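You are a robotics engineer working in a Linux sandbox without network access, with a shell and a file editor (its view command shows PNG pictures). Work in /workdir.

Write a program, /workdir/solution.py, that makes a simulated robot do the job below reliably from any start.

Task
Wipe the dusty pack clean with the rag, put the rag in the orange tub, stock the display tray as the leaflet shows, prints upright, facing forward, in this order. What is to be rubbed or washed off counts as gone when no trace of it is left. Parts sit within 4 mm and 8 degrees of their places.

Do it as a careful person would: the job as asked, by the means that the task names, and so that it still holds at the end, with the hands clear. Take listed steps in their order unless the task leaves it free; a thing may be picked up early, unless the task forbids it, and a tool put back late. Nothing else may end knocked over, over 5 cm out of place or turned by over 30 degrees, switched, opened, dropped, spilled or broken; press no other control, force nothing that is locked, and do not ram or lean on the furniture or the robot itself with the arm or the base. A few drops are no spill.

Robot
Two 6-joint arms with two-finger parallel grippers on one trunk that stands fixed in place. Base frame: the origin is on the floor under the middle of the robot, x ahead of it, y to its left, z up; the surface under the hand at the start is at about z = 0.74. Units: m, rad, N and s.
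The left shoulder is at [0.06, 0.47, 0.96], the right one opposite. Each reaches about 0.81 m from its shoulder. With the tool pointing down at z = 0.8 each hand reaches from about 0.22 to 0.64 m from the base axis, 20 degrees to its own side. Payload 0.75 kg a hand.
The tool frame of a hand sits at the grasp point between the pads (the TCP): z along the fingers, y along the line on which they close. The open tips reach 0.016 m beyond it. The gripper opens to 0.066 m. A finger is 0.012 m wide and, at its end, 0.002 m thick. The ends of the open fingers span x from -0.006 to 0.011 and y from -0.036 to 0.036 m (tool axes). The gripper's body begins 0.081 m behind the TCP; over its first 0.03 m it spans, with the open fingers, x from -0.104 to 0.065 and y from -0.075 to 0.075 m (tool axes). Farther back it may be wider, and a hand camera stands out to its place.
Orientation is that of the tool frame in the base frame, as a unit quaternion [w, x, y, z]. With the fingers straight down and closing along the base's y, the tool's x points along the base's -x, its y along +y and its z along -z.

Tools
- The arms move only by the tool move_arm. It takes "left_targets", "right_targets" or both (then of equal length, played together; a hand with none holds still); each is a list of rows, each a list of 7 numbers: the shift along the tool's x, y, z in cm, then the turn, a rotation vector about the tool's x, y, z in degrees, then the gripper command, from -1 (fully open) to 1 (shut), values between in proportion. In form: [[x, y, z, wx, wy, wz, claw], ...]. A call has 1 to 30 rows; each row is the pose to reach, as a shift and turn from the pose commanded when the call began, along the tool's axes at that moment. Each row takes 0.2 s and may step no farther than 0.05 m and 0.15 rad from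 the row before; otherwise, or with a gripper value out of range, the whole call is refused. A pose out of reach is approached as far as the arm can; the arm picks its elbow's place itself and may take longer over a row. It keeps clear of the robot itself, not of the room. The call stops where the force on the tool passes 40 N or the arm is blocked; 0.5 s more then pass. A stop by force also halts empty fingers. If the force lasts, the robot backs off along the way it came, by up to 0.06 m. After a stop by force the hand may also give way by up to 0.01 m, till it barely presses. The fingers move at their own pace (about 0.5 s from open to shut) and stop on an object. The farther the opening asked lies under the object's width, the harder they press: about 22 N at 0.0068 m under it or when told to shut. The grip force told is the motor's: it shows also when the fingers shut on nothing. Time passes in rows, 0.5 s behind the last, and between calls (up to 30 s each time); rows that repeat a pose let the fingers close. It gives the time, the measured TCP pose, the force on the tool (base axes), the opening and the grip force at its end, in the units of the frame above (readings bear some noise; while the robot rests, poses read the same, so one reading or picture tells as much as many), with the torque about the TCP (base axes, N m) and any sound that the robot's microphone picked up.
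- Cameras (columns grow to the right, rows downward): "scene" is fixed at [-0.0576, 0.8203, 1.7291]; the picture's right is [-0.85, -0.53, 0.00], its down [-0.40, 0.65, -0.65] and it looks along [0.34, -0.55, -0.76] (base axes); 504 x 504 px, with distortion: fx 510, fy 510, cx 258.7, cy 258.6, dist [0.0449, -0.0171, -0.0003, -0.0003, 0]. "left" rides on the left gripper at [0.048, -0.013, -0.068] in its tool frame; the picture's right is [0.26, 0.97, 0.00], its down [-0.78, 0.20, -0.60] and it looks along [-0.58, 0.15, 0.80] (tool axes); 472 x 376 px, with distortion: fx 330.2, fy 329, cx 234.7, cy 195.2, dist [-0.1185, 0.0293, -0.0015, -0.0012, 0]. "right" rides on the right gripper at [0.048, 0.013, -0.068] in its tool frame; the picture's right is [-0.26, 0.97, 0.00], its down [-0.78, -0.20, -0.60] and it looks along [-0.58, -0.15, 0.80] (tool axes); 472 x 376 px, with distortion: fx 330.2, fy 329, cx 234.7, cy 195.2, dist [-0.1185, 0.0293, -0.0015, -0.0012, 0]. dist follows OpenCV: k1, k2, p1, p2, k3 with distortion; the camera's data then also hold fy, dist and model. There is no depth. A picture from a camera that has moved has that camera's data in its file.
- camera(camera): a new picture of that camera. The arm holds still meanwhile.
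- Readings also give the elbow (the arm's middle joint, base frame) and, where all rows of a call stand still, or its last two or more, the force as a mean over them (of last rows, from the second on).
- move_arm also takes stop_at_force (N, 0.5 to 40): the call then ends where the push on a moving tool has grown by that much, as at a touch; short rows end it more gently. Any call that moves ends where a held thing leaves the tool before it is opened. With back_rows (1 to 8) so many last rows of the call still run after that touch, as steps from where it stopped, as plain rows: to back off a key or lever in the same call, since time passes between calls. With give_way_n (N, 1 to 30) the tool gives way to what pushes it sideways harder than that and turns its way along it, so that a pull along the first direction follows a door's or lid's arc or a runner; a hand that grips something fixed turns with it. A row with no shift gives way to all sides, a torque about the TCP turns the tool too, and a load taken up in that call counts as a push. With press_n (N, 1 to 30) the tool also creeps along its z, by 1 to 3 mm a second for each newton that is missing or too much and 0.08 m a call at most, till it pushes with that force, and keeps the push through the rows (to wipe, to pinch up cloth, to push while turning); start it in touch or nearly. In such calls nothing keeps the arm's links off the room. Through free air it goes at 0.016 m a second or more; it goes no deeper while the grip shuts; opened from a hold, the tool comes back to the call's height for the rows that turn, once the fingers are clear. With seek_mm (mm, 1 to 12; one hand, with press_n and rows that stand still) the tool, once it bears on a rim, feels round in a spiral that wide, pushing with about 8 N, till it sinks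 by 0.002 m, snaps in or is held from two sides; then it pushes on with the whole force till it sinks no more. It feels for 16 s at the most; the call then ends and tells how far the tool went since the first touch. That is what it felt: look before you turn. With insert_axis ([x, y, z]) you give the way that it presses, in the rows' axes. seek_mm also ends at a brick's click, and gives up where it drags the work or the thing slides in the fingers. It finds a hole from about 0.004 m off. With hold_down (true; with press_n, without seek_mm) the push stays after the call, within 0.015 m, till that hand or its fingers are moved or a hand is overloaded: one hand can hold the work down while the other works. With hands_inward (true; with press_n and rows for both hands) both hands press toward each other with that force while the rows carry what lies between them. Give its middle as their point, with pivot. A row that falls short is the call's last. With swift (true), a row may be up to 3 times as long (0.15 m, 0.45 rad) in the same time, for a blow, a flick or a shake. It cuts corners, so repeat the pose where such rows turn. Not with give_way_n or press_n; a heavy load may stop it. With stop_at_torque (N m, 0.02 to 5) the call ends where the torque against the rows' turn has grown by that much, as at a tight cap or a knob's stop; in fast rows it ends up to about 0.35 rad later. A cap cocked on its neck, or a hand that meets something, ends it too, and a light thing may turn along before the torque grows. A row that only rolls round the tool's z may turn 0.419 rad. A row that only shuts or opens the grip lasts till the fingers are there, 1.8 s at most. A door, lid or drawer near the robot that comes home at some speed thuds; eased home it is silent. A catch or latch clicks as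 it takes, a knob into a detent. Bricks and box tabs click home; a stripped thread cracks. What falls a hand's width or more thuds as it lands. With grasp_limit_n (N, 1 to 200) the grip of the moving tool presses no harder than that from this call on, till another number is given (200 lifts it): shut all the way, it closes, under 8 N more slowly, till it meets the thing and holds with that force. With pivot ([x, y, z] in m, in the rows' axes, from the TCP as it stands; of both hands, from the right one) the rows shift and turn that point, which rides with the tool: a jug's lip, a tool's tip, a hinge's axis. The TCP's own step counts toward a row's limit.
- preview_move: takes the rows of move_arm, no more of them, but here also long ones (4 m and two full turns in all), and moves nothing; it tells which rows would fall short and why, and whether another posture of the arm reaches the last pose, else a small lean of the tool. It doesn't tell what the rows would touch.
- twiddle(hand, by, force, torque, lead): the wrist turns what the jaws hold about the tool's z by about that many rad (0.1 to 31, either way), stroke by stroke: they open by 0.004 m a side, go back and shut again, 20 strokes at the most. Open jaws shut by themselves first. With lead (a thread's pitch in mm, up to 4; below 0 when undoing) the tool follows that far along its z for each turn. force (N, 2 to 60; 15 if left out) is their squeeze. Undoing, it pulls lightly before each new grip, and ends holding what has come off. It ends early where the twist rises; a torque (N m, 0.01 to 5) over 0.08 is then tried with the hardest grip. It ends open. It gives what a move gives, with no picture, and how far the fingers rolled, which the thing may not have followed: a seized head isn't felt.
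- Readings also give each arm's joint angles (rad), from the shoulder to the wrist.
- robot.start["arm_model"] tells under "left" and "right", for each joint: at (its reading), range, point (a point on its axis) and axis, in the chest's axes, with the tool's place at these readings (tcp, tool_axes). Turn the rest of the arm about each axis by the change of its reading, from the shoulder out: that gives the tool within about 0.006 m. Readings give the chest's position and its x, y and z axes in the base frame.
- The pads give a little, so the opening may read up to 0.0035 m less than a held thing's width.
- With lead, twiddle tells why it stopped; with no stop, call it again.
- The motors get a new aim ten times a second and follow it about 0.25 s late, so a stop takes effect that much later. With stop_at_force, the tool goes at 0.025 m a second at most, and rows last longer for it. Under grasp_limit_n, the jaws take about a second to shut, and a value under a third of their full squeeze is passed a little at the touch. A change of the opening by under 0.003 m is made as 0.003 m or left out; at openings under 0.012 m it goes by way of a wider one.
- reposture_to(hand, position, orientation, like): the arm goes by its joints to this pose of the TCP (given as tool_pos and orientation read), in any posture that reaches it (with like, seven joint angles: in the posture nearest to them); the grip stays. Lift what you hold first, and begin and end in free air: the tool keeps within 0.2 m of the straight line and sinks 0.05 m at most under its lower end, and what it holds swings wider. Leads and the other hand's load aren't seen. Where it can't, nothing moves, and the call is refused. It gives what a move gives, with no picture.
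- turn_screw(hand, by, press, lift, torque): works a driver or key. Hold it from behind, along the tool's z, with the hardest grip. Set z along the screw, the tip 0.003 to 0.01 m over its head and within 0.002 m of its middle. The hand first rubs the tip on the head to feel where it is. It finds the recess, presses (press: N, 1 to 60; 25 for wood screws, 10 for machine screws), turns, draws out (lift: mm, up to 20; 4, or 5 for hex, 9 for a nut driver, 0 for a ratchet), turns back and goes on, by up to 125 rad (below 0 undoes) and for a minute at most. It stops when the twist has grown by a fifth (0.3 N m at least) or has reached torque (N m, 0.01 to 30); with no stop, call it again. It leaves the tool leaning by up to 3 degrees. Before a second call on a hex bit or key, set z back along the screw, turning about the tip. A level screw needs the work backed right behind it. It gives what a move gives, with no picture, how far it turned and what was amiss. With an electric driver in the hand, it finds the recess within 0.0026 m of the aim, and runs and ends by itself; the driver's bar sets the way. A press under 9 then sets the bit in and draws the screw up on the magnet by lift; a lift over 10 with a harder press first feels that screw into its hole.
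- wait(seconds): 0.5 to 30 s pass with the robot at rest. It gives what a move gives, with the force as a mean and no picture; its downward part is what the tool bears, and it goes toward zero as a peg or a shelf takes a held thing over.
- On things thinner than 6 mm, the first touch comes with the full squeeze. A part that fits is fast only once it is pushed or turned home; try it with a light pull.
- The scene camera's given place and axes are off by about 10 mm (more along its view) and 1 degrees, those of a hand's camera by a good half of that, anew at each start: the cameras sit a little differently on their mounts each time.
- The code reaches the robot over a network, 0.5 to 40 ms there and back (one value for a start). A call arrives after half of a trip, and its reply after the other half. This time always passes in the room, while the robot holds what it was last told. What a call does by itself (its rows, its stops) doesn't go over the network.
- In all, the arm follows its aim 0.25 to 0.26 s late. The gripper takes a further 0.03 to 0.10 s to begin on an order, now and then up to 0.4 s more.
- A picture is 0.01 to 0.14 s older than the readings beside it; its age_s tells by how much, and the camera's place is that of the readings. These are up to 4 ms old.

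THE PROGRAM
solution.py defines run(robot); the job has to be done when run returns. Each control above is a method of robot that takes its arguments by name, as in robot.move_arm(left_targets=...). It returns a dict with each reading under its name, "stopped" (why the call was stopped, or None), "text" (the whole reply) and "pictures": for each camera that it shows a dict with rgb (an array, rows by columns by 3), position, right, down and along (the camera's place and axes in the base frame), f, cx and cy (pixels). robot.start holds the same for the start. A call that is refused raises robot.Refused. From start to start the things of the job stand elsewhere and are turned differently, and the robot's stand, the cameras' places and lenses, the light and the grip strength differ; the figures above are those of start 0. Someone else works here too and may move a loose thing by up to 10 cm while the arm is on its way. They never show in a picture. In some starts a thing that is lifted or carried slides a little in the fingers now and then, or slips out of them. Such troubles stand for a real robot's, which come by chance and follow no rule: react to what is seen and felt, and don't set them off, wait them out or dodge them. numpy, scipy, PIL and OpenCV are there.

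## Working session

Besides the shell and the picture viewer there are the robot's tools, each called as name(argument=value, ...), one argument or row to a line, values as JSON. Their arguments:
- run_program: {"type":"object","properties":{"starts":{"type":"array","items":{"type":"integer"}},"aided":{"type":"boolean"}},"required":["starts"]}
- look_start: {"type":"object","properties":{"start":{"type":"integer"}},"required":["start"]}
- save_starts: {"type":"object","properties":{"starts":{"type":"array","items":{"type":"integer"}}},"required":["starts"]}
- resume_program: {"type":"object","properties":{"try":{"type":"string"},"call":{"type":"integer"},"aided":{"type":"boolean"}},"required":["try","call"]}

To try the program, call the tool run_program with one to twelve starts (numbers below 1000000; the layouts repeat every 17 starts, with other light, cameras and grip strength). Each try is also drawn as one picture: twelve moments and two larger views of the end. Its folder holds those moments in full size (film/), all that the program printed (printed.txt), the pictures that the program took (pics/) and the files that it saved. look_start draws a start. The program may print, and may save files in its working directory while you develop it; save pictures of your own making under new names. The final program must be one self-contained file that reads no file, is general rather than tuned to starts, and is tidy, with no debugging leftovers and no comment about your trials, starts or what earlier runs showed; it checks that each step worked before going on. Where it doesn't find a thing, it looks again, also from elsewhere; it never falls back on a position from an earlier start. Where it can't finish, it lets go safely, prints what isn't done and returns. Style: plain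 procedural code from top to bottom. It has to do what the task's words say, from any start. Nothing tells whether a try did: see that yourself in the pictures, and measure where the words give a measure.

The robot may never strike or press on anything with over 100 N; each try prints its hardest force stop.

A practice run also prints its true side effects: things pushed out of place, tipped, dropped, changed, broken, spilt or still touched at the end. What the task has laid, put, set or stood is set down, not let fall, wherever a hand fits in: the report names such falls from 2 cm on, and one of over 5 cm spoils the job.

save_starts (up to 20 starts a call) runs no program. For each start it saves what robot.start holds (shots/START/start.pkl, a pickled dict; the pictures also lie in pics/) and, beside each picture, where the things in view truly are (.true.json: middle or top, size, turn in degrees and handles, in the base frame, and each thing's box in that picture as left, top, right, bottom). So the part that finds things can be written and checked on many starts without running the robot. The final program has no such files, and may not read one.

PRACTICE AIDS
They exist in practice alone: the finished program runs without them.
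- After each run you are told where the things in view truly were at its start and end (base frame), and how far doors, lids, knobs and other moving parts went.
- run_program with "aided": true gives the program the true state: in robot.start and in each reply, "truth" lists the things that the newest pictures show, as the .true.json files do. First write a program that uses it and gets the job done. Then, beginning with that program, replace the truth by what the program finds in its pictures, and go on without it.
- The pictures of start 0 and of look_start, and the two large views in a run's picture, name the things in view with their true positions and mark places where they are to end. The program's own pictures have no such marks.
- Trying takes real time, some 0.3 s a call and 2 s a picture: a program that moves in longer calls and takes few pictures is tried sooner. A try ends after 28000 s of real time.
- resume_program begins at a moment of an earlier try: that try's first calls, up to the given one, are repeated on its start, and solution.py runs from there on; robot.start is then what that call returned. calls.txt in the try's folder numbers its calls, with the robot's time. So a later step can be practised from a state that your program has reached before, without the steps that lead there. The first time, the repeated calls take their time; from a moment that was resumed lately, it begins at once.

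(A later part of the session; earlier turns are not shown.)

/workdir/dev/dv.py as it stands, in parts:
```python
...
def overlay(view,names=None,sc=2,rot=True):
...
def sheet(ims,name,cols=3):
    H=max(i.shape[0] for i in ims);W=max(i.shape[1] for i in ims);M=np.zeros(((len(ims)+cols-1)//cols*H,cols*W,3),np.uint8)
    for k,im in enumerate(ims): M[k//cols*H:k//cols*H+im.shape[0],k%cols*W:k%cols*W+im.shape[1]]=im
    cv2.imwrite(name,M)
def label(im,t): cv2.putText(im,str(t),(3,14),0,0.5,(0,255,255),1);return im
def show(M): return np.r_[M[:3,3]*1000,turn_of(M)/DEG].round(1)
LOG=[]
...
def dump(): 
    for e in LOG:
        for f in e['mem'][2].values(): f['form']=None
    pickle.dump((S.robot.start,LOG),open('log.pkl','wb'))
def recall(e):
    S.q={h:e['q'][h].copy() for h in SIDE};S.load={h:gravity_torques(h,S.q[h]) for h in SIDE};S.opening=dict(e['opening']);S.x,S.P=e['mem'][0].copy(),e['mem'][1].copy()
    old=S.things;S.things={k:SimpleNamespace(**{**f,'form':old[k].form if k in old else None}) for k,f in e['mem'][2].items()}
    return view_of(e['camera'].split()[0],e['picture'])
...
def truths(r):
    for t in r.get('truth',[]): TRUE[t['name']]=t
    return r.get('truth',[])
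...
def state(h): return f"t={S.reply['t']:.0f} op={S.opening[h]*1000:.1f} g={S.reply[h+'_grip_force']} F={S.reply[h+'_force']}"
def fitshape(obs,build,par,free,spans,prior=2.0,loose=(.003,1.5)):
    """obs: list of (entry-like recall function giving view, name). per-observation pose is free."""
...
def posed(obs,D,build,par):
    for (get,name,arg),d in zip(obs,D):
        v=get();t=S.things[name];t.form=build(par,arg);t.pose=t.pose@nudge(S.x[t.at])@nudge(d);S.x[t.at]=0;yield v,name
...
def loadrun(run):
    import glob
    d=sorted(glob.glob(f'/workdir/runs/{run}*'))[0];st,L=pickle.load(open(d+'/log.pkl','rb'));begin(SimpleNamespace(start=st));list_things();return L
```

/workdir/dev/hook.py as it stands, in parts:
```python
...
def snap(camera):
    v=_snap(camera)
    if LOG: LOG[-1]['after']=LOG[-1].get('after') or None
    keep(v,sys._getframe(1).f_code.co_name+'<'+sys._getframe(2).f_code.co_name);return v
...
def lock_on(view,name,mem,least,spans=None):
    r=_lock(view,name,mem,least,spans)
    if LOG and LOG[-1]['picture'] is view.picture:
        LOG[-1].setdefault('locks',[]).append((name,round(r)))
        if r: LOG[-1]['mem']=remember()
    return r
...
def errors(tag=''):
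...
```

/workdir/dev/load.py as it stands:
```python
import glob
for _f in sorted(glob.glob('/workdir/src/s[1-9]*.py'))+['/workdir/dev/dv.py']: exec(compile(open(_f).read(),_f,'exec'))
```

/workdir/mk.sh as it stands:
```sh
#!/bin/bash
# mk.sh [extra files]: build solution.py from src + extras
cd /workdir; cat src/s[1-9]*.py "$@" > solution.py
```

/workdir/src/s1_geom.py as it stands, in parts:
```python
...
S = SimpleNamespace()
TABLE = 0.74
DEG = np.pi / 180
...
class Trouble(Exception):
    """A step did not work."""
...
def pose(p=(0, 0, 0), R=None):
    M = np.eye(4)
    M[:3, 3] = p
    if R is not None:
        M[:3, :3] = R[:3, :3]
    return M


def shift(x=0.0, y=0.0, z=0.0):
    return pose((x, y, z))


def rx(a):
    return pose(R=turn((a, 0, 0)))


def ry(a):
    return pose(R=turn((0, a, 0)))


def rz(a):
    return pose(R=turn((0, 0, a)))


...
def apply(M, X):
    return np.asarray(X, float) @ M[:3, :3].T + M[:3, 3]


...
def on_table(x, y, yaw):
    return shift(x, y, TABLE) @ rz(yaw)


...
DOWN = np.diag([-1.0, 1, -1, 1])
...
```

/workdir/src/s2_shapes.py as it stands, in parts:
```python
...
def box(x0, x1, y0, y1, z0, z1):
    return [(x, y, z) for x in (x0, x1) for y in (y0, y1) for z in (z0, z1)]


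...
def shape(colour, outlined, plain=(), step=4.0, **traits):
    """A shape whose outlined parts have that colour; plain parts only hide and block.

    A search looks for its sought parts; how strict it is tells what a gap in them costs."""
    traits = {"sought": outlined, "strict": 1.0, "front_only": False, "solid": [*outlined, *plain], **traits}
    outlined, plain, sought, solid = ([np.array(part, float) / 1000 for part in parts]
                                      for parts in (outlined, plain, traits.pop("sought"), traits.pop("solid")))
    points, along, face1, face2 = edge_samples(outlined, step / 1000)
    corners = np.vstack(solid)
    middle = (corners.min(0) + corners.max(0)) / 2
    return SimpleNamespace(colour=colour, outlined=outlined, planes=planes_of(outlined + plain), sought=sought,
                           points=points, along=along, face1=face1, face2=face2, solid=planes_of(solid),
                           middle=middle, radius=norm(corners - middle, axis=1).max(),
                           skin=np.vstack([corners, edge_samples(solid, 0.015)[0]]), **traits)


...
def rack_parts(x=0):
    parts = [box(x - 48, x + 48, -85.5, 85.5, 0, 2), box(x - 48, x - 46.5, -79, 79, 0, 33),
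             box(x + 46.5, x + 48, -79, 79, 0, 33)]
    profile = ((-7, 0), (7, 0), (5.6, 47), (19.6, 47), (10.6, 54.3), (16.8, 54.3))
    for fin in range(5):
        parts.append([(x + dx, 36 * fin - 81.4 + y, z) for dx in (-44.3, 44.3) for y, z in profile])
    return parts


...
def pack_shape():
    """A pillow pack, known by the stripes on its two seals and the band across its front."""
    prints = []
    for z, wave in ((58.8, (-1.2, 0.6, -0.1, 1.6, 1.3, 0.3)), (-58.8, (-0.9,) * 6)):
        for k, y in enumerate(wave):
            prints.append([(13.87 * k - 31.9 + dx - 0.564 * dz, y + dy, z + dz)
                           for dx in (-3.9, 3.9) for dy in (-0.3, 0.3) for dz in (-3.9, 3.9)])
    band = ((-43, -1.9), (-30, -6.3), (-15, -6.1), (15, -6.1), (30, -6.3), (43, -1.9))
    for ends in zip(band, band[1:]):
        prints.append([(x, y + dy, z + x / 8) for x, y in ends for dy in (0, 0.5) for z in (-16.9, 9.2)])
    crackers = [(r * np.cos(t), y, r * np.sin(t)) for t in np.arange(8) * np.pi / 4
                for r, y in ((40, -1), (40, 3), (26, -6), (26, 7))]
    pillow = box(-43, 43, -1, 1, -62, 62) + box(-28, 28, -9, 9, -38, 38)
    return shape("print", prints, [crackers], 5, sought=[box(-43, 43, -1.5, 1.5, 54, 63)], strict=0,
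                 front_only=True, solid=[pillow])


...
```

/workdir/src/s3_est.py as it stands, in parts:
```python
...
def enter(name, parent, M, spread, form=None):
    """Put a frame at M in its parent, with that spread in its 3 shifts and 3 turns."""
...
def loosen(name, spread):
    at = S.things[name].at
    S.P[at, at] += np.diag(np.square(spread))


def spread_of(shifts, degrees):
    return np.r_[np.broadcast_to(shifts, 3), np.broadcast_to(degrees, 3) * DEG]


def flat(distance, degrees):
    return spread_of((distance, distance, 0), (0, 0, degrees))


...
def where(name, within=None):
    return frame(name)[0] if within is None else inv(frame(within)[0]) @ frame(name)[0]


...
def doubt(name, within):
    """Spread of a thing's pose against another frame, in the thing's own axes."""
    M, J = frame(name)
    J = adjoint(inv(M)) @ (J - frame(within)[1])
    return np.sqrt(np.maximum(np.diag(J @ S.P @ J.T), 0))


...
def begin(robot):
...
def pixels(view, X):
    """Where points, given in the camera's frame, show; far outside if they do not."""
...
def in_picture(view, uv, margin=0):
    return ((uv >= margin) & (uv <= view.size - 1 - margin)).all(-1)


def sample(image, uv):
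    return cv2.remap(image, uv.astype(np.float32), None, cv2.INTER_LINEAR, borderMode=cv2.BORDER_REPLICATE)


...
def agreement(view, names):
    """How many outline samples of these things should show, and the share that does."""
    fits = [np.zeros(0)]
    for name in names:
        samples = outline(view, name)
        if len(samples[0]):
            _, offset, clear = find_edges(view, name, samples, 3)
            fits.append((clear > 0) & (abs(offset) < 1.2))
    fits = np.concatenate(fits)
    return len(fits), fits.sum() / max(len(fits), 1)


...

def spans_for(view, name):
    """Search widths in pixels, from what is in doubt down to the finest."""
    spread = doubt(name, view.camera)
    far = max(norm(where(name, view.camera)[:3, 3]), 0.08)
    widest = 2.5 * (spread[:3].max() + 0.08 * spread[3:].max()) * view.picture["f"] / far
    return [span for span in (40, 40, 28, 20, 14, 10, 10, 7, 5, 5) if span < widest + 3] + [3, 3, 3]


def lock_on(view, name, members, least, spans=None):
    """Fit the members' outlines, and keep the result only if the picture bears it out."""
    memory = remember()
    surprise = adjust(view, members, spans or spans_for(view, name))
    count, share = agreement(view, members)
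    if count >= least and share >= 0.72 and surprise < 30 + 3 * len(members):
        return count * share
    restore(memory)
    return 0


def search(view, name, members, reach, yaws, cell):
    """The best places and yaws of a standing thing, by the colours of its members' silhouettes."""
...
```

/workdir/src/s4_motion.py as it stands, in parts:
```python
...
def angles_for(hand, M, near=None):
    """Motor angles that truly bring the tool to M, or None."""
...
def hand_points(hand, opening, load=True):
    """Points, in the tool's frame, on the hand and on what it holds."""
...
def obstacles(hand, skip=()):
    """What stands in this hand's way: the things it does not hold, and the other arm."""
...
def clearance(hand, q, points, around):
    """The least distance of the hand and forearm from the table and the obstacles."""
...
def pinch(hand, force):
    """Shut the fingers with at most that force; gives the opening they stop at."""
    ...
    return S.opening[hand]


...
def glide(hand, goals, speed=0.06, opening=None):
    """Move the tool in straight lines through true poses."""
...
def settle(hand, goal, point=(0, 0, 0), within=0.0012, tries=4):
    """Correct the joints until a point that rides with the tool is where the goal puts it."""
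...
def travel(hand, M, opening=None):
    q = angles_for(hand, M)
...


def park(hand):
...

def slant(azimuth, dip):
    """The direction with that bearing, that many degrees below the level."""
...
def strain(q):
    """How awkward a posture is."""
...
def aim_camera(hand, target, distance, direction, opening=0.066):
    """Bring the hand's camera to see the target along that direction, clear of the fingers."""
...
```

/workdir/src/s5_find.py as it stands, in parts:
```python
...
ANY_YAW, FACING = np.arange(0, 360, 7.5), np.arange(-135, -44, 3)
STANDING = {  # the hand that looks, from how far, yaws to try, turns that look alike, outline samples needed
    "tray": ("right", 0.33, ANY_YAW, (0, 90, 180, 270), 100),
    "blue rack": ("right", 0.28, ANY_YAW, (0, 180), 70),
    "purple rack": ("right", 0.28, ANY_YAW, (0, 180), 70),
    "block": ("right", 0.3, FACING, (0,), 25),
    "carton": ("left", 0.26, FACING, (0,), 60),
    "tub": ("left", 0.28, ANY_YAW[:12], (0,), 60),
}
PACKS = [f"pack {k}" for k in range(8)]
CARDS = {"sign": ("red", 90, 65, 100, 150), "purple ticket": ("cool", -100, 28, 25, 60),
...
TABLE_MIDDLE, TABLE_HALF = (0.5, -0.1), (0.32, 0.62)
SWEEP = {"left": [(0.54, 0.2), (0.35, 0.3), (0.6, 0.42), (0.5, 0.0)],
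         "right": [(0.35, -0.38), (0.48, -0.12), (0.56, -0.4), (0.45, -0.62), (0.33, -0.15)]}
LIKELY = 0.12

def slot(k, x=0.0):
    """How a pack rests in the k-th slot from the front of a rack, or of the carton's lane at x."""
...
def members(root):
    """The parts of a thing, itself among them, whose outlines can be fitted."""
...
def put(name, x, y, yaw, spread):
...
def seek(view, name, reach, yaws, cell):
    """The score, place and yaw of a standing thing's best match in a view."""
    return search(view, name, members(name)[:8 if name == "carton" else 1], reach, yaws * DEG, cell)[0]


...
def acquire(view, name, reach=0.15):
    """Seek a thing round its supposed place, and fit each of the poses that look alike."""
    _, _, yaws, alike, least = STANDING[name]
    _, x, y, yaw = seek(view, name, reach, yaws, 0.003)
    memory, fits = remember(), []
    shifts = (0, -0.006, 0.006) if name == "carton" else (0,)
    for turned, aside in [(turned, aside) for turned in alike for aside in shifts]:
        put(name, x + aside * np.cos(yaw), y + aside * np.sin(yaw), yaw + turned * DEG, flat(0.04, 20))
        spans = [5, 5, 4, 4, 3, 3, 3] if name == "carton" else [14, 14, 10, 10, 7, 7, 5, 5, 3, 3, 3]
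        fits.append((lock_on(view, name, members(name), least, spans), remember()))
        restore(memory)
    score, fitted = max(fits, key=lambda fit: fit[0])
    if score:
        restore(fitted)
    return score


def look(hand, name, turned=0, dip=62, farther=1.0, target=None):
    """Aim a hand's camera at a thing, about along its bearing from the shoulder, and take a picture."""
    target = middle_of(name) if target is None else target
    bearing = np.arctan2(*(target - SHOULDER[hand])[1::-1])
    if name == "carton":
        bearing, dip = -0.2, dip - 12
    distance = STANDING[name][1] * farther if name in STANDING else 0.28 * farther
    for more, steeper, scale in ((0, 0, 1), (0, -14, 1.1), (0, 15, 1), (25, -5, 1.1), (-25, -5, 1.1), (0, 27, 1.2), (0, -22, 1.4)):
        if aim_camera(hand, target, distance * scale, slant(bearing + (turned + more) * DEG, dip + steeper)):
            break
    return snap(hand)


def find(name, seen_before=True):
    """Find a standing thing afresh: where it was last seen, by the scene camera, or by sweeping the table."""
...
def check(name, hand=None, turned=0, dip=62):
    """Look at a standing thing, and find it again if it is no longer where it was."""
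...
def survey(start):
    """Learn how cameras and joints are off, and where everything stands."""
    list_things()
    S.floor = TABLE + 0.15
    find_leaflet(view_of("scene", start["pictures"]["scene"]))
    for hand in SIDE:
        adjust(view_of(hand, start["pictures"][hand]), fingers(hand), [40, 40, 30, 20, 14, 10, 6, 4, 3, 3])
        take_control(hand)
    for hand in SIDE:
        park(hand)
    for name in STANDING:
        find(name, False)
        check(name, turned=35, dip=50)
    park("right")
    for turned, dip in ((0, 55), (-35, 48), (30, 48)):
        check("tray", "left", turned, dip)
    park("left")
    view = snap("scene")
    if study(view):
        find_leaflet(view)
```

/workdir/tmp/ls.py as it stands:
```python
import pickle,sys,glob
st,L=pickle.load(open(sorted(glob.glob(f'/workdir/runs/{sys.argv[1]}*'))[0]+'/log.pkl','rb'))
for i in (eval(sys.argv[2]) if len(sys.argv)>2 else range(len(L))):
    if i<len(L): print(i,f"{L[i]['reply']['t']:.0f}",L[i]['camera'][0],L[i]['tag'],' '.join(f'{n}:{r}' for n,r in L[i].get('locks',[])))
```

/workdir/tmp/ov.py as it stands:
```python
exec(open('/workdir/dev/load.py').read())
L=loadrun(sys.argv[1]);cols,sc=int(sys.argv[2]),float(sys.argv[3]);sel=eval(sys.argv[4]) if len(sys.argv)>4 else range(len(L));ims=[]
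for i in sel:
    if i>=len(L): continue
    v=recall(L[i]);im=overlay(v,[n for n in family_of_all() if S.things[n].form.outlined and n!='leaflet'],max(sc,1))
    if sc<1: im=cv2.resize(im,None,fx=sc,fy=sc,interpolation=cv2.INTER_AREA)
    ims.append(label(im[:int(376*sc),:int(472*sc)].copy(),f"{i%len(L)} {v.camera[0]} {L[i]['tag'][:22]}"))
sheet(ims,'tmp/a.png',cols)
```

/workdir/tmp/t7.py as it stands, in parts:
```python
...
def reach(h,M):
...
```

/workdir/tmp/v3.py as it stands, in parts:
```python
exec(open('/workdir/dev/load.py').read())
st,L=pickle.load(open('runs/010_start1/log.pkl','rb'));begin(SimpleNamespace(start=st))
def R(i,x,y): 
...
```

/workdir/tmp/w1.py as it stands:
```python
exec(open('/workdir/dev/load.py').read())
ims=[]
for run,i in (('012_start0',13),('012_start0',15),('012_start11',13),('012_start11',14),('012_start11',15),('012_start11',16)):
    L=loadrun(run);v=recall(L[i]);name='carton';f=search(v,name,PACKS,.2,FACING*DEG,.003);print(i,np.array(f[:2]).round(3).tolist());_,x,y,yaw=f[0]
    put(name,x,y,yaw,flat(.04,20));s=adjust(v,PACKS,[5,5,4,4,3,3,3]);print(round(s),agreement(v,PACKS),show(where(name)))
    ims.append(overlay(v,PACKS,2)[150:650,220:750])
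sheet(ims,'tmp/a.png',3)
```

View /workdir/tmp/a.png

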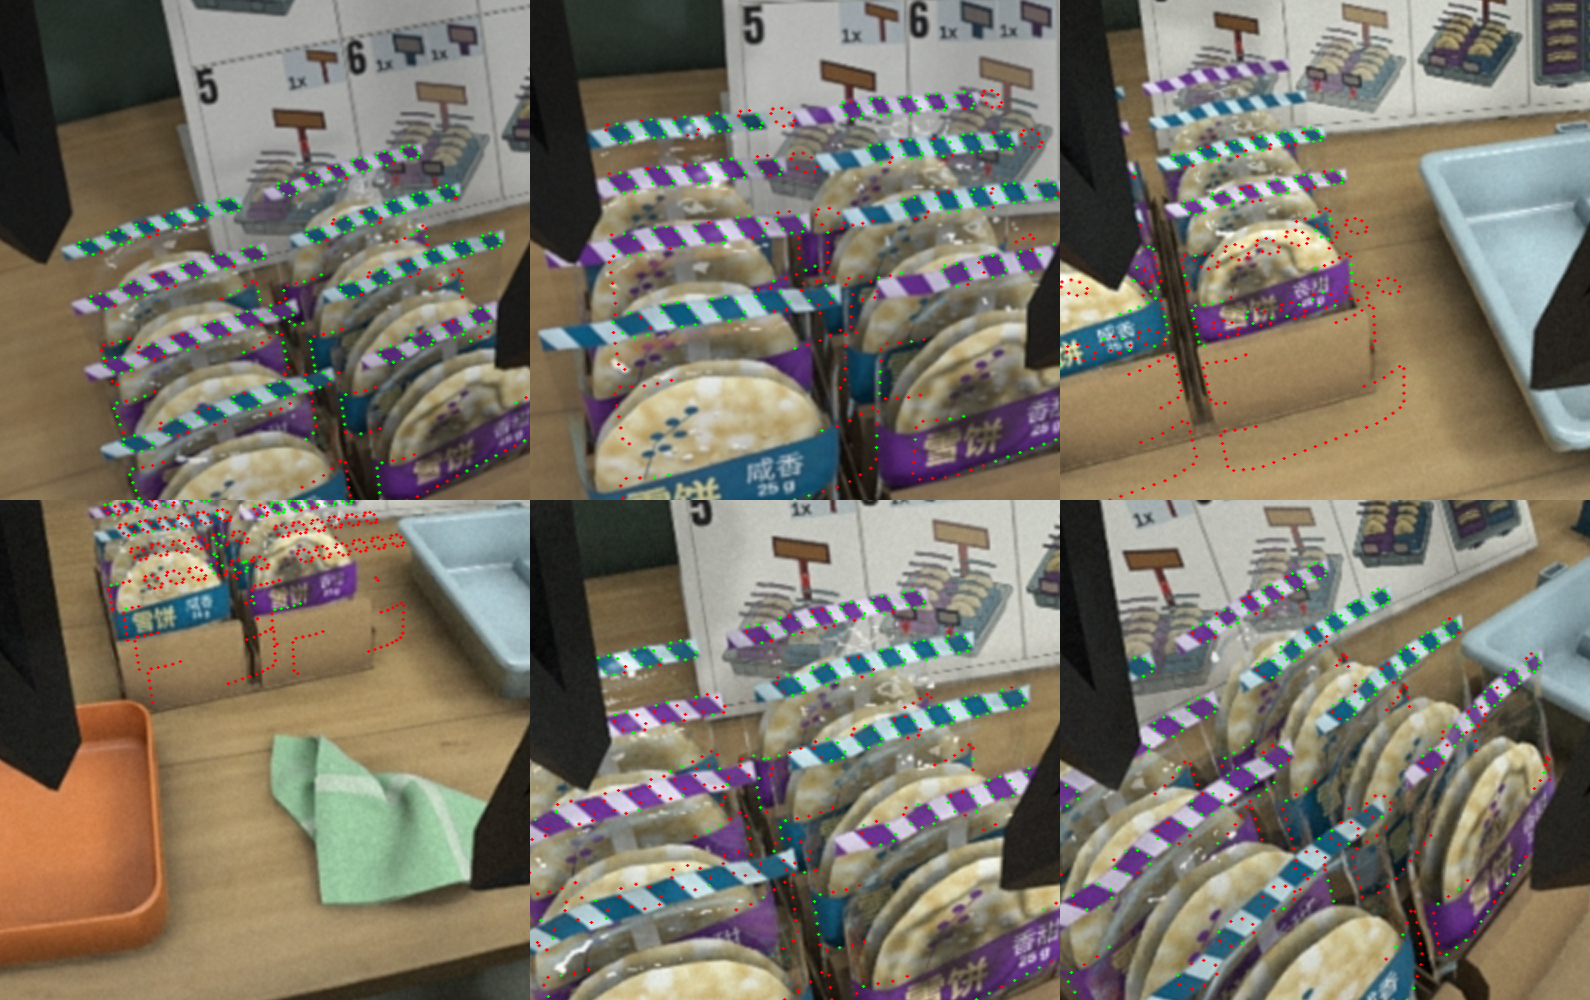

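```bash
cd /workdir; python3 - <<'E'
s=open('/workdir/src/s2_shapes.py').read()
s=s.replace('''np.arange(8) * np.pi / 4
                for r, y in ((40, -1), (40, 3), (26, -6), (26, 7))]''','''np.arange(10) * np.pi / 5
                for r, y in ((42, -1), (42, 3), (27, -5.5), (30, 7))]''')
s=s.replace("sought=[box(-43, 43, -1.5, 1.5, 54, 63)], strict=0,","sought=prints[:6], strict=0.5,")
open('/workdir/src/s2_shapes.py','w').write(s)
s=open('/workdir/src/s5_find.py').read()
s=s.replace('''    return search(view, name, members(name)[:8 if name == "carton" else 1], reach, yaws * DEG, cell)[0]''','''    if name == "carton":
        return search(view, name, members(name), reach, yaws * DEG, 0.002)[0]
    return search(view, name, members(name)[:1], reach, yaws * DEG, cell)[0]''')
open('/workdir/src/s5_find.py','w').write(s)
E
sed -i 's/FACING\*DEG,.003/FACING*DEG,.002/; s/print(i,np.array/print(i,round(time.process_time(),1),np.array/' tmp/w1.py; python3 tmp/w1.py
```

```text
13 1.8 [[0.151, 0.5, 0.176, -1.466], [0.011, 0.5, 0.178, -1.518]]
14 (583, np.float64(0.7066895368782161)) [514.  181.  740.    0.    0.  -85.5]
15 3.8 [[0.28, 0.502, 0.18, -1.466], [0.184, 0.502, 0.178, -1.414]]
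12 (509, np.float64(0.7328094302554028)) [510.2 183.3 740.    0.    0.  -86. ]
13 5.5 [[0.113, 0.61, 0.274, -1.466], [0.055, 0.608, 0.272, -1.414]]
5 (351, np.float64(0.7207977207977208)) [597.1 276.4 740.    0.    0.  -83.6]
14 7.5 [[0.0, 0.16, 0.5, -1.99], [0.0, 0.15, 0.492, -1.676]]
0 (0, np.float64(0.0)) [ 160.  500.  740.    0.    0. -114.]
15 9.0 [[0.181, 0.608, 0.272, -1.466], [0.105, 0.608, 0.272, -1.414]]
12 (497, np.float64(0.6841046277665996)) [601.4 275.5 740.    0.    0.  -83.8]
16 10.8 [[0.175, 0.61, 0.274, -1.466], [0.032, 0.61, 0.272, -1.414]]
8 (547, np.float64(0.5996343692870201)) [603.2 278.3 740.    0.    0.  -84. ]
```

```bash
cd /workdir; python3 -c "
import cv2;a=cv2.imread('tmp/a.png');import numpy as np;cv2.imwrite('tmp/a.png',np.hstack([a[:500,530:1060],a[500:,530:]]))"
```

```text
(no output)
```

View /workdir/tmp/a.png

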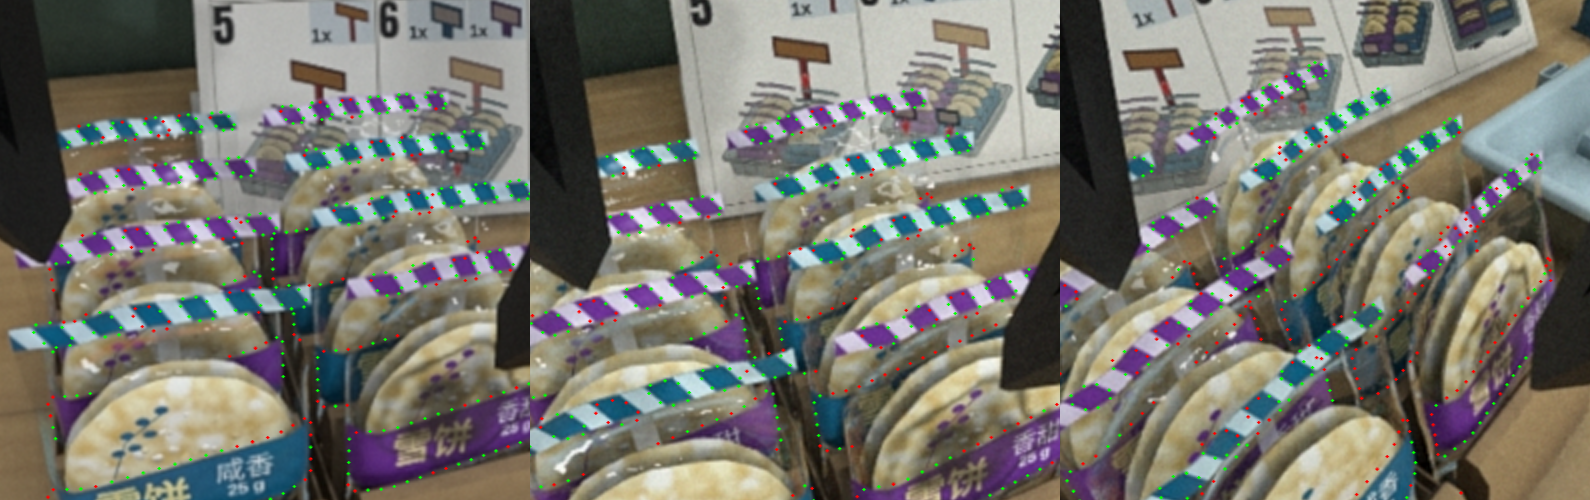

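```bash
cd /workdir; python3 - <<'E'
s=open('/workdir/src/s2_shapes.py').read()
s=s.replace('''"front_only": False, "solid": [*outlined, *plain], **traits}''','''"front_only": False, "slack": 0,
              "solid": [*outlined, *plain], **traits}''')
s=s.replace("front_only=True, solid","front_only=True, slack=0.0006, solid")
open('/workdir/src/s2_shapes.py','w').write(s)
s=open('/workdir/src/s3_est.py').read()
s=s.replace('''            fits.append((clear > 0) & (abs(offset) < 1.2))''','''            slack = S.things[name].form.slack * view.picture["f"] / norm(where(name, view.camera)[:3, 3])
            fits.append((clear > 0) & (abs(offset) < 1.2 + slack))''')
s=s.replace("share >= 0.72","share >= 0.7")
open('/workdir/src/s3_est.py','w').write(s)
s=open('/workdir/src/s5_find.py').read()
s=s.replace('''    "carton": ("left", 0.26, FACING, (0,), 60),
    "tub": ("left", 0.28, ANY_YAW[:12], (0,), 60),
''','''    "tub": ("left", 0.28, ANY_YAW[:12], (0,), 60),
    "carton": ("left", 0.33, np.arange(-130, -55, 1.5), (0,), 60),
''')
s=s.replace('''    shifts = (0, -0.006, 0.006) if name == "carton" else (0,)
    for turned, aside in [(turned, aside) for turned in alike for aside in shifts]:
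        put(name, x + aside * np.cos(yaw), y + aside * np.sin(yaw), yaw + turned * DEG, flat(0.04, 20))
''','''    for turned in alike:
        put(name, x, y, yaw + turned * DEG, flat(0.04, 20))
''')
s=s.replace('''    for name in STANDING:
        find(name, False)
        check(name, turned=35, dip=50)
    park("right")
    for turned, dip in ((0, 55), (-35, 48), (30, 48)):
        check("tray", "left", turned, dip)
''','''    for name in STANDING:
        if name == "carton":
            park("right")
            for turned, dip in ((0, 55), (-35, 48), (30, 48)):
                check("tray", "left", turned, dip)
        find(name, False)
        check(name, turned=30, dip=52)
''')
s=s.replace("LIKELY = 0.12","LIKELY = 0.1")
open('/workdir/src/s5_find.py','w').write(s)
E
python3 tmp/w1.py | grep float; python3 tmp/ov.py 012_start0 3 1 "[10,11,12]"; ./mk.sh dev/dv.py dev/hook.py tmp/e8.py
```

```text
14 (583, np.float64(0.7855917667238422)) [514.  181.  740.    0.    0.  -85.5]
12 (509, np.float64(0.8605108055009824)) [510.2 183.3 740.    0.    0.  -86. ]
5 (351, np.float64(0.792022792022792)) [597.1 276.4 740.    0.    0.  -83.6]
0 (0, np.float64(0.0)) [ 160.  500.  740.    0.    0. -114.]
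12 (497, np.float64(0.8329979879275654)) [601.4 275.5 740.    0.    0.  -83.8]
8 (547, np.float64(0.7330895795246801)) [603.2 278.3 740.    0.    0.  -84. ]
```

View /workdir/tmp/a.png

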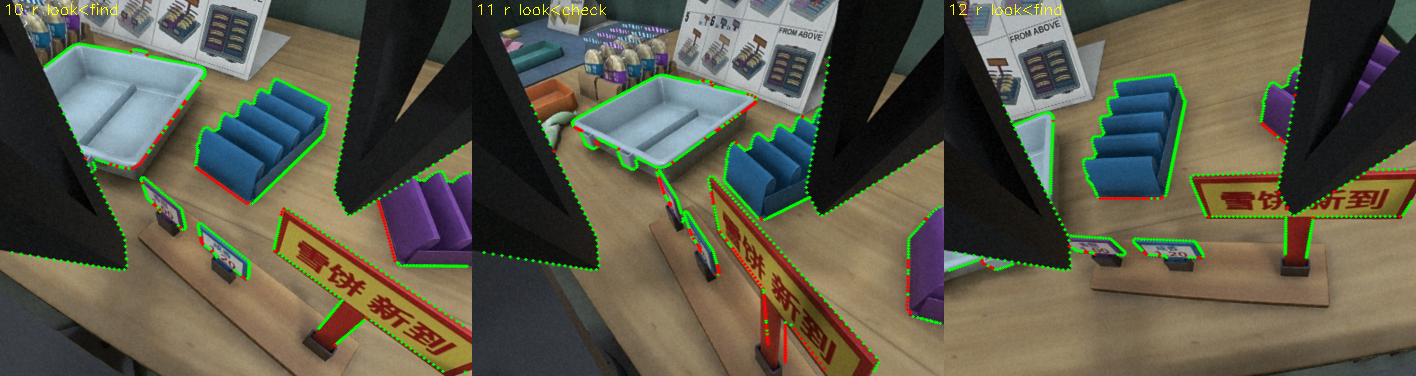

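```bash
cd /workdir; python3 - <<'E'
s=open('/workdir/src/s3_est.py').read()
i=s.index('def spans_for');j=s.index('def lock_on')
s=s[:i]+'''def spans_for(view, members):
    """Search widths in pixels, from what is in doubt down to the finest."""
    widest = 0
    for name in members:
        spread, form = doubt(name, view.camera), S.things[name].form
        far = max(norm(apply(where(name, view.camera), form.middle)), 0.08)
        lever = norm(form.middle) + form.radius / 2
        widest = max(widest, 2.5 * (spread[:3].max() + lever * spread[3:].max()) * view.picture["f"] / far)
    return [span for span in (40, 40, 28, 20, 14, 10, 10, 7, 5, 5) if span < widest + 3] + [3, 3, 3]


'''+s[j:]
s=s.replace("spans or spans_for(view, name)","spans or spans_for(view, members)")
open('/workdir/src/s3_est.py','w').write(s)
E
cat > tmp/w2.py <<'E'
exec(open('/workdir/dev/load.py').read())
def build(p,c):
    parts=[box(-p['w'],p['w'],-p['f'],p['b'],0,2),box(-p['w'],-46.5,-p['wf'],p['wb'],0,p['wh']),box(46.5,p['w'],-p['wf'],p['wb'],0,p['wh'])]
    for fin in range(5):
        z0=p['z0']
        prof=((p['a']+.268*z0,z0),(p['c']+.268*z0,z0),(p['a']+12.6,47),(p['c']+12.6,47),(p['t0'],p['h']),(p['t1'],p['h']))
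        parts.append([(dx,36*fin-81.4+y,z) for dx in(-p['fw'],p['fw']) for y,z in prof])
    return shape(c,parts)
par=dict(w=48,f=85.5,b=85.5,wf=79,wb=79,wh=33,a=-7,c=7,t0=10.6,t1=16.8,h=54.3,fw=44.3,z0=6.)
obs=[]
for run in('012_start0','012_start11'):
    L=loadrun(run)
    for e in L:
        for n,r in dict(e.get('locks',[])).items():
            if 'rack' in n and r>100: obs.append(((lambda e=e:recall(e)),n,n.split()[0]))
print(len(obs));D=fitshape(obs,build,par,[k for k in par if k!='h'],[5,5,4,3,3,3],prior=3,loose=(.002,.7))
E
python3 tmp/w2.py
```

```text
17
med 0.1 3150 {'w': 48.02, 'f': 86.25, 'b': 85.41, 'wf': 79.49, 'wb': 78.5, 'wh': 33.52, 'a': -7.23, 'c': 6.51, 't0': 10.18, 't1': 16.85, 'h': 54.3, 'fw': 44.45, 'z0': 6.93}
```

```bash
cd /workdir; python3 - <<'E'
s=open('/workdir/src/s2_shapes.py').read()
s=s.replace("profile = ((-7, 0), (7, 0), (5.6, 47), (19.6, 47), (10.6, 54.3), (16.8, 54.3))","profile = ((-4.5, 0), (6.6, 0), (-4.5, 10), (5.4, 47), (19.2, 47), (10.2, 54.3), (16.8, 54.3))")
s=s.replace("-85.5, 85.5, 0, 2)","-86, 85.5, 0, 2)")
open('/workdir/src/s2_shapes.py','w').write(s)
E
cat > src/s6_grip.py <<'E'


# ---------------------------------------------------------------- taking hold

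TIP = np.array([0.0035, 0, 0.016])


def grasp(point, lean=0, pitch=0, flip=0):
    """A tool pose, in a thing's frame, with the fingertips at that point and closing along its y.

    The hand leans so many degrees to the thing's right, and pitches so many to its front."""
    return pose(point) @ rx(pitch * DEG) @ ry(lean * DEG) @ DOWN @ rz(flip * np.pi) @ pose(-TIP)


def room(hand, poses, opening, skip=(), points=None):
    """The least clearance and the worst strain over tool poses; None if one is out of reach."""
    angles = [angles_for(hand, M) for M in poses]
    if any(q is None for q in angles):
        return None
    points, around = hand_points(hand, opening) if points is None else points, obstacles(hand, skip)
    return min(clearance(hand, q, points, around) for q in angles), max(strain(q) for q in angles)
E
cat > src/s7_wipe.py <<'E'


# ---------------------------------------------------------------- the rag

def green_patch(view):
    """The points of the table that the rag covers in this view, and whether all of it shows."""
    X = np.stack([*np.mgrid[0.15:0.85:0.003, -0.3:0.62:0.003], np.full((234, 307), TABLE + 0.012)], -1)
    uv = pixels(view, apply(inv(where(view.camera)), X))
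    blind = ~in_picture(view, uv, 2) | (sample(view.colours["black"], uv) > 0.8)
    green = (sample(view.colours["green"], uv) > 0.5) & ~blind
    count, labels = cv2.connectedComponents(cv2.morphologyEx(np.uint8(green), cv2.MORPH_CLOSE, np.ones((5, 5))))
    sizes = [(labels == k).sum() * 0.003 ** 2 for k in range(count)]
    fitting = [k for k in range(1, count) if 0.001 < sizes[k] < 0.03]
    if not fitting:
        return None, False
    patch = labels == max(fitting, key=sizes.__getitem__)
    return X[patch], (blind & (cv2.dilate(np.uint8(patch), np.ones((5, 5))) > 0)).sum() < 12


def find_rag(hint=None):
    """Gives the rag's middle and the bearing of its long side."""
    for hint in [hint, *SWEEP["left"]]:
        points = green_patch(snap("scene"))[0] if hint is None else np.array([[*hint[:2], TABLE]])
        for farther in (1.0, 1.15, 1.4):
            if points is not None:
                points, whole = green_patch(look("left", "rag", 0, 80, farther, points.mean(0)))
                if whole or (points is not None and farther > 1.3):
                    long_side = np.linalg.eigh(np.cov(points[:, :2].T))[1][:, -1]
                    return points.mean(0), np.arctan2(long_side[1], long_side[0])
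    raise Trouble("the rag is nowhere to be seen")


def take_rag():
    middle, bearing = find_rag()
    choices = []
    for turned in (0, 180, 20, -20, 160, 200, 45, -45, 135, 225, 90, 270):
        M = on_table(*middle[:2], bearing + (turned - 90) * DEG) @ grasp((0, 0, 0.004))
        space = room("left", [shift(z=0.012) @ M, shift(z=0.12) @ M], 0.05)
        if space and space[0] > 0.008:
            choices.append((space[1] + 2 * abs(np.sin(turned * DEG)), turned, M))
    if not choices:
        raise Trouble("no room to pinch the rag")
    M = min(choices)[2]
    travel("left", shift(z=0.06) @ M, 0.05)
    glide("left", [shift(z=0.012) @ M])
    settle("left", shift(z=0.012) @ M, within=0.002, tries=2)
    glide("left", [M], 0.03)
    pinch("left", 200)
    glide("left", [shift(z=0.16) @ M])


def face_of(view, pack):
    """The upper front of a pack as seen square on, a pixel to the half millimetre."""
    z, x = np.mgrid[0.045:-0.02:-0.0005, -0.043:0.043:0.0005]
    X = np.stack([x, np.full(x.shape, -0.007), z], -1)
    return sample(view.rgb, pixels(view, apply(where(pack, view.camera), X)))
E
cat > tmp/e9.py <<'E'

FACES=[]
def shot(tag):
    P=where('pack 4');c=apply(P,(0,0,.012))
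    for az,dip,d in ((25,30,.2),(35,35,.22),(45,35,.25)):
        if aim_camera('right',c,d,slant(az*DEG,dip)): break
    v=snap('right');loosen('carton',flat(.002,1));loosen('pack 4',spread_of((.002,.001,.0005),(2,1,1)))
    r=lock_on(v,'carton',PACKS,40);print(tag,r,show(where('carton')),show(inv(slot(0,.05))@where('pack 4','carton')))
    FACES.append(label(cv2.resize(face_of(v,'pack 4')[:,:,::-1].astype(np.uint8),None,fx=2,fy=2,interpolation=cv2.INTER_CUBIC),tag))
def run(robot):
    try:
        begin(robot);truths(robot.start);survey(robot.start);errors();print('leaflet',show(where('leaflet')))
        shot('before');park('right')
        take_rag();print(state('left'))
        aim_camera('right',where('left')[:3,3]-(0,0,.04),.25,slant(80*DEG,25));snap('right');park('right')
        for gap in (.016,.010,.005,0):
            P=where('pack 4')
            def W(x,z,g): return P@grasp((x,-.009-g,z),0,65,FL)
            for FL in (0,1):
                q=angles_for('left',W(0,0,.05));print(FL,q)
            FL=0 if abs(angles_for('left',P@grasp((0,-.05,0),0,65,0))[5])<1.6 else 1
            travel('left',shift(z=.08)@W(0,.02,.04));glide('left',[W(0,.02,.03)]);settle('left',W(0,.02,.03))
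            glide('left',[W(-.025,.025,gap)],.03)
            glide('left',[W(x*(-1)**k,z,gap) for k,z in enumerate((.025,.015,.005,-.005)) for x in(-.027,.027)][:6],.04);print(state('left'),show(inv(W(.027,.005,gap))@where('left')))
            aim_camera('right',apply(P,(0,0,.01)),.25,slant(85*DEG,25));snap('right');park('right')
            glide('left',[W(.027,-.005,gap),W(-.027,-.005,gap)],.04)
            glide('left',[W(0,.02,.04),shift(z=.08)@W(0,.02,.04)]);travel('left',shift(.3,.3,1.0)@DOWN)
            shot(f'gap {gap}');park('right')
    finally:
        print([(e['tag'][5:10],e.get('locks')) for e in LOG if not any(r for _,r in e.get('locks',[]))]);dump()
        if FACES: sheet(FACES,'faces.png',5)
E
./mk.sh dev/dv.py dev/hook.py tmp/e9.py
```

```text
(no output)
```

run_program(
  starts=[1],
  aided=true,
)

```text
start 1: the program crashed; ended at 90 s after 54 calls; force stops 0; side effects: none; picture: runs/013_start1/film.png
truly, at the start (base frame, m): rag middle [0.282, 0.112, 0.752], its own corners [[0.368, 0.166, 0.747], [0.309, 0.109, 0.743], [0.225, 0.022, 0.743], [0.238, 0.169, 0.743]], 50% lying open; dusty pack middle [0.472, 0.136, 0.804], turned -82.0 degrees; tub top [0.303, 0.267, 0.744], turned -93.0 degrees; display tray middle [0.422, -0.094, 0.767], turned -86.0 degrees; purple rack middle [0.423, -0.511, 0.767], turned 107.0 degrees; new sweet cracker pack middle [0.493, 0.24, 0.804], turned -82.0 degrees; new sweet cracker pack middle [0.528, 0.245, 0.804], turned -82.0 degrees; new sweet cracker pack middle [0.578, 0.151, 0.804], turned -82.0 degrees; purple price ticket middle [0.276, -0.261, 0.785], turned -90.0 degrees; blue rack middle [0.466, -0.318, 0.767], turned 86.0 degrees; new salted cracker pack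 middle [0.457, 0.235, 0.804], turned -82.0 degrees; new salted cracker pack middle [0.507, 0.141, 0.804], turned -82.0 degrees; new salted cracker pack middle [0.543, 0.146, 0.804], turned -82.0 degrees; new salted cracker pack middle [0.564, 0.25, 0.804], turned -82.0 degrees; blue price ticket middle [0.276, -0.341, 0.785], turned -90.0 degrees; red sign middle [0.279, -0.451, 0.83], turned -90.0 degrees
truly, at the end (base frame, m): rag middle [0.282, 0.112, 0.752], its own corners [[0.368, 0.166, 0.747], [0.309, 0.109, 0.743], [0.225, 0.022, 0.743], [0.238, 0.169, 0.743]], 50% lying open; dusty pack middle [0.472, 0.136, 0.804], turned -82.0 degrees; tub top [0.303, 0.267, 0.744], turned -93.0 degrees; display tray middle [0.422, -0.094, 0.767], turned -86.0 degrees; purple rack middle [0.423, -0.511, 0.767], turned 107.0 degrees; new sweet cracker pack middle [0.493, 0.24, 0.804], turned -82.0 degrees; new sweet cracker pack middle [0.528, 0.245, 0.804], turned -82.0 degrees; new sweet cracker pack middle [0.578, 0.151, 0.804], turned -82.0 degrees; purple price ticket middle [0.276, -0.261, 0.785], turned -90.0 degrees; blue rack middle [0.466, -0.318, 0.767], turned 86.0 degrees; new salted cracker pack middle [0.457, 0.235, 0.804], turned -82.0 degrees; new salted cracker pack middle [0.507, 0.141, 0.804], turned -82.0 degrees; new salted cracker pack middle [0.543, 0.146, 0.804], turned -82.0 degrees; new salted cracker pack middle [0.564, 0.25, 0.804], turned -82.0 degrees; blue price ticket middle [0.276, -0.341, 0.785], turned -90.0 degrees; red sign middle [0.279, -0.451, 0.83], turned -90.0 degrees
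[('surve', None), ('find', [('tray', 0), ('tray', 0), ('tray', 0), ('tray', 0)]), ('find', None), ('find', None), ('surve', None), ('surve', None), ('find', None), ('find', [('block', 0)]), ('check', [('block', 0)]), ('surve', None), ('find', None), ('find', None), ('find', None), ('find', None)]
Traceback (most recent call last):
  File "solution.py", line 1282, in run
    begin(robot);truths(robot.start);survey(robot.start);errors();print('leaflet',show(where('leaflet')))
                                     ~~~~~~^^^^^^^^^^^^^
  File "solution.py", line 1090, in survey
    find(name, False)
    ~~~~^^^^^^^^^^^^^
  File "solution.py", line 1053, in find
    raise Trouble(f"the {name} is nowhere to be seen")
<run_path>.Trouble: the carton is nowhere to be seen
```

```bash
cd /workdir; python3 tmp/ls.py 013_start1; python3 tmp/ov.py 013_start1 4 0.85 "[1,2,3,12,14,15,17,18,19,20,22,24]"
```

```text
0 10 s find<survey 
1 10 r look<find tray:0 tray:0 tray:0 tray:0
2 12 r look<find 
3 16 r look<find 
4 19 r look<find tray:180 tray:111 tray:0 tray:0
5 22 r look<check tray:152
6 22 s find<survey 
7 25 r look<find blue rack:200 blue rack:0 tray:66
8 28 r look<check blue rack:207 tray:107
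9 28 s find<survey 
10 30 r look<find purple rack:204 purple rack:0 tray:0 blue rack:67
11 33 r look<check purple rack:163 tray:0 blue rack:156
12 36 r look<find 
13 38 r look<find block:0
14 40 r look<find block:190 tray:61 blue rack:161 purple rack:73
15 45 r look<check block:0
16 48 r look<find block:165 tray:83 blue rack:186 purple rack:83
17 48 s find<survey 
18 52 l look<find tub:118 tray:89 blue rack:0 purple rack:0 block:0
19 55 l look<check tub:122 tray:0 blue rack:0 purple rack:0 block:0
20 62 l look<check tray:170 blue rack:71 purple rack:0 block:59 tub:0
21 65 l look<check tray:190 blue rack:149 purple rack:178 block:216 tub:0
22 70 l look<check tray:182 blue rack:106 purple rack:47 block:0 tub:0
23 73 l look<find 
24 78 l look<find 
25 84 l look<find 
26 90 l look<find 
```

View /workdir/tmp/a.png

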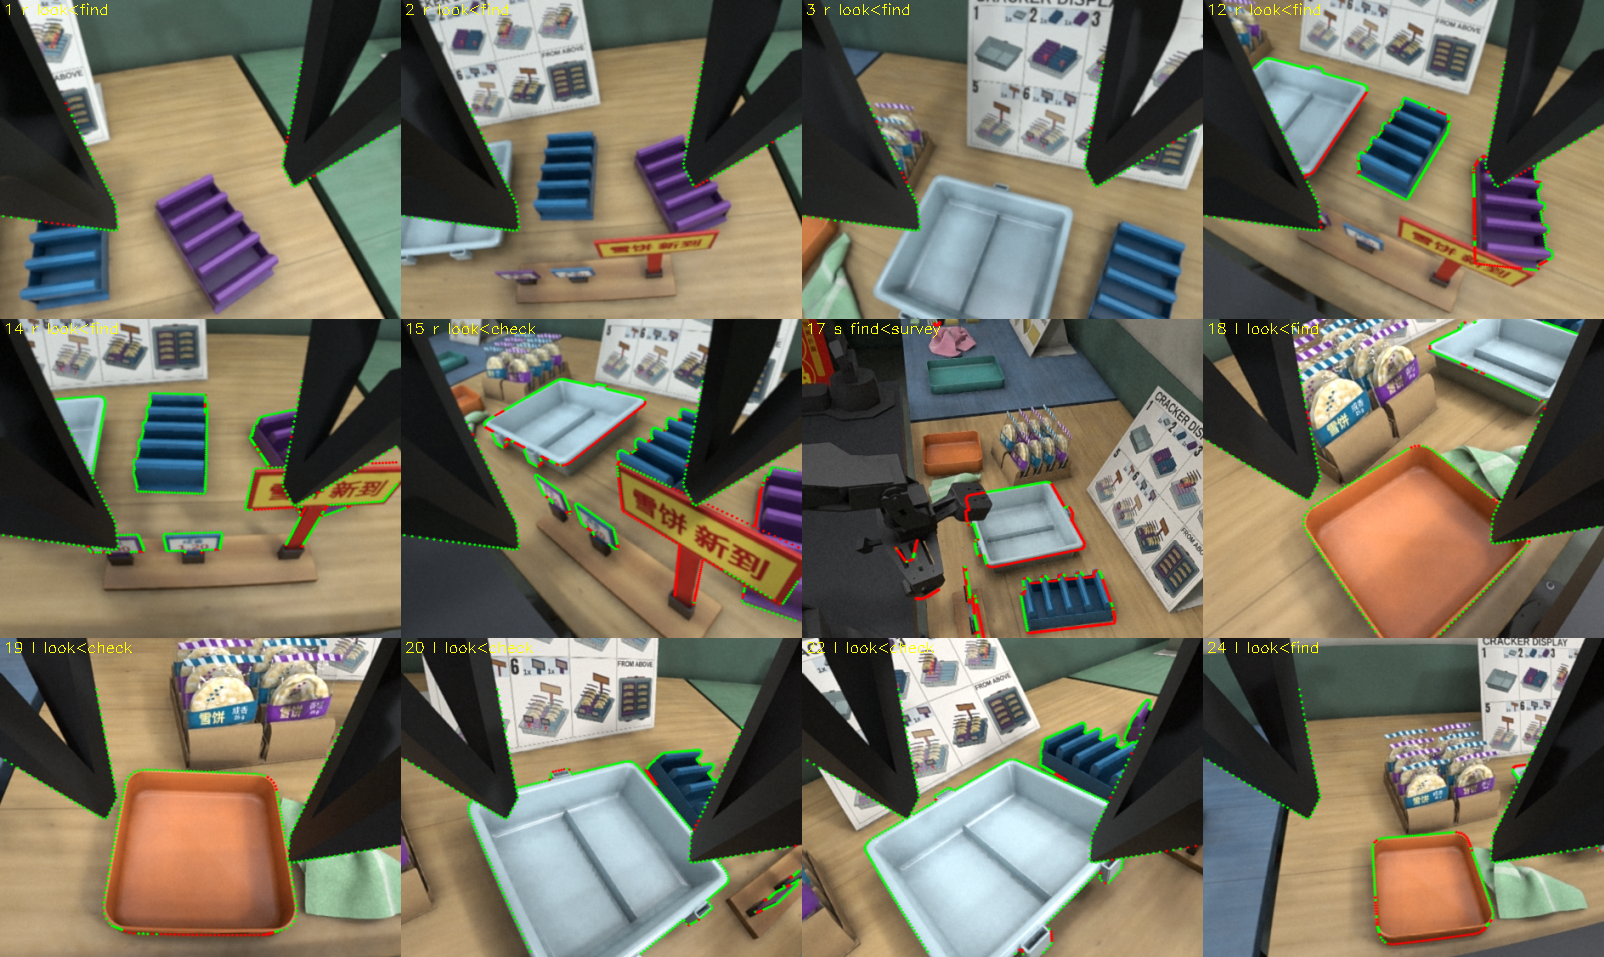

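```bash
cd /workdir; cat > tmp/w3.py <<'E'
exec(open('/workdir/dev/load.py').read())
L=loadrun('013_start1');v=recall(L[0]);print(np.array(search(v,'tray',['tray'],TABLE_HALF,ANY_YAW*DEG,.006)[:2]))
v=recall(L[23]);ims=[overlay(v,[],1)]
for k in range(2):
    f=search(v,'carton',PACKS,.3,STANDING['carton'][2]*DEG,.002);print(np.array(f[:3]).round(3).tolist());put('carton',*f[0][1:],flat(.03,10))
put('carton',.51,.19,-82*DEG,flat(.03,10));f=search(v,'carton',PACKS,.05,STANDING['carton'][2]*DEG,.002);print(np.array(f[:3]).round(3).tolist())
ims.append(cv2.cvtColor((v.colours['print'][::-1,::-1]*255).astype(np.uint8),cv2.COLOR_GRAY2BGR))
def T_(p,c): return shape(c,[box(-p['w'],p['w'],-1.5-p['f'],1.5,p['z0'],p['z1']),box(-p['s'],p['s'],-1.5,1.5,0,p['z0'])],[box(-12,12,-4,4,-3,20)])
par=dict(w=65,z0=100,z1=150,s=9,f=0.)
def getter(e):
    def get():
        v=recall(e);enter('sign',None,shift(.279,-.451,.755)@rz(-90*DEG),flat(0,0));S.things['block'].known=False;return v
    return get
L2=pickle.load(open('runs/010_start1/log.pkl','rb'))[1]
obs=[(getter(e),'sign','red') for e in (L[12],L[13],L[14],L[15],L[16],L2[8],L2[9],L2[11])]
D=fitshape(obs,T_,par,list(par),[20,14,10,10,7,7,5,5,4,3,3,3],loose=(.003,2));print(np.array(D)*[1000,1000,1000,57,57,57])
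ims+=[overlay(v,[n],1) for v,n in posed(obs,D,T_,par)][2:]
sheet(ims,'tmp/a.png',4)
E
python3 tmp/w3.py
```

```text
[[0.77 0.66 0.52 3.14]
 [0.76 0.66 0.52 0.  ]]
[[0.069, 0.512, 0.196, -1.405], [0.046, 0.51, 0.196, -1.431], [0.0, 0.282, 0.344, -1.824]]
[[0.1, 0.512, 0.196, -1.405], [0.075, 0.51, 0.196, -1.431], [0.007, 0.512, 0.196, -1.379]]
[[0.102, 0.51, 0.196, -1.405], [0.076, 0.51, 0.196, -1.431], [0.006, 0.512, 0.196, -1.379]]Traceback (most recent call last):
  File "/workdir/tmp/w3.py", line 16, in <module>
    D=fitshape(obs,T_,par,list(par),[20,14,10,10,7,7,5,5,4,3,3,3],loose=(.003,2));print(np.array(D)*[1000,1000,1000,57,57,57])
  File "/workdir/dev/dv.py", line 46, in fitshape
    v=get();t=S.things[name];t.form=form;t.pose=t.pose@nudge(S.x[t.at])@nudge(D[a]);S.x[t.at]=0
  File "/workdir/tmp/w3.py", line 12, in get
    v=recall(e);enter('sign',None,shift(.279,-.451,.755)@rz(-90*DEG),flat(0,0));S.things['block'].known=False;return v
                                                                                ~~~~~~~~^^^^^^^^^
KeyError: 'block'
```

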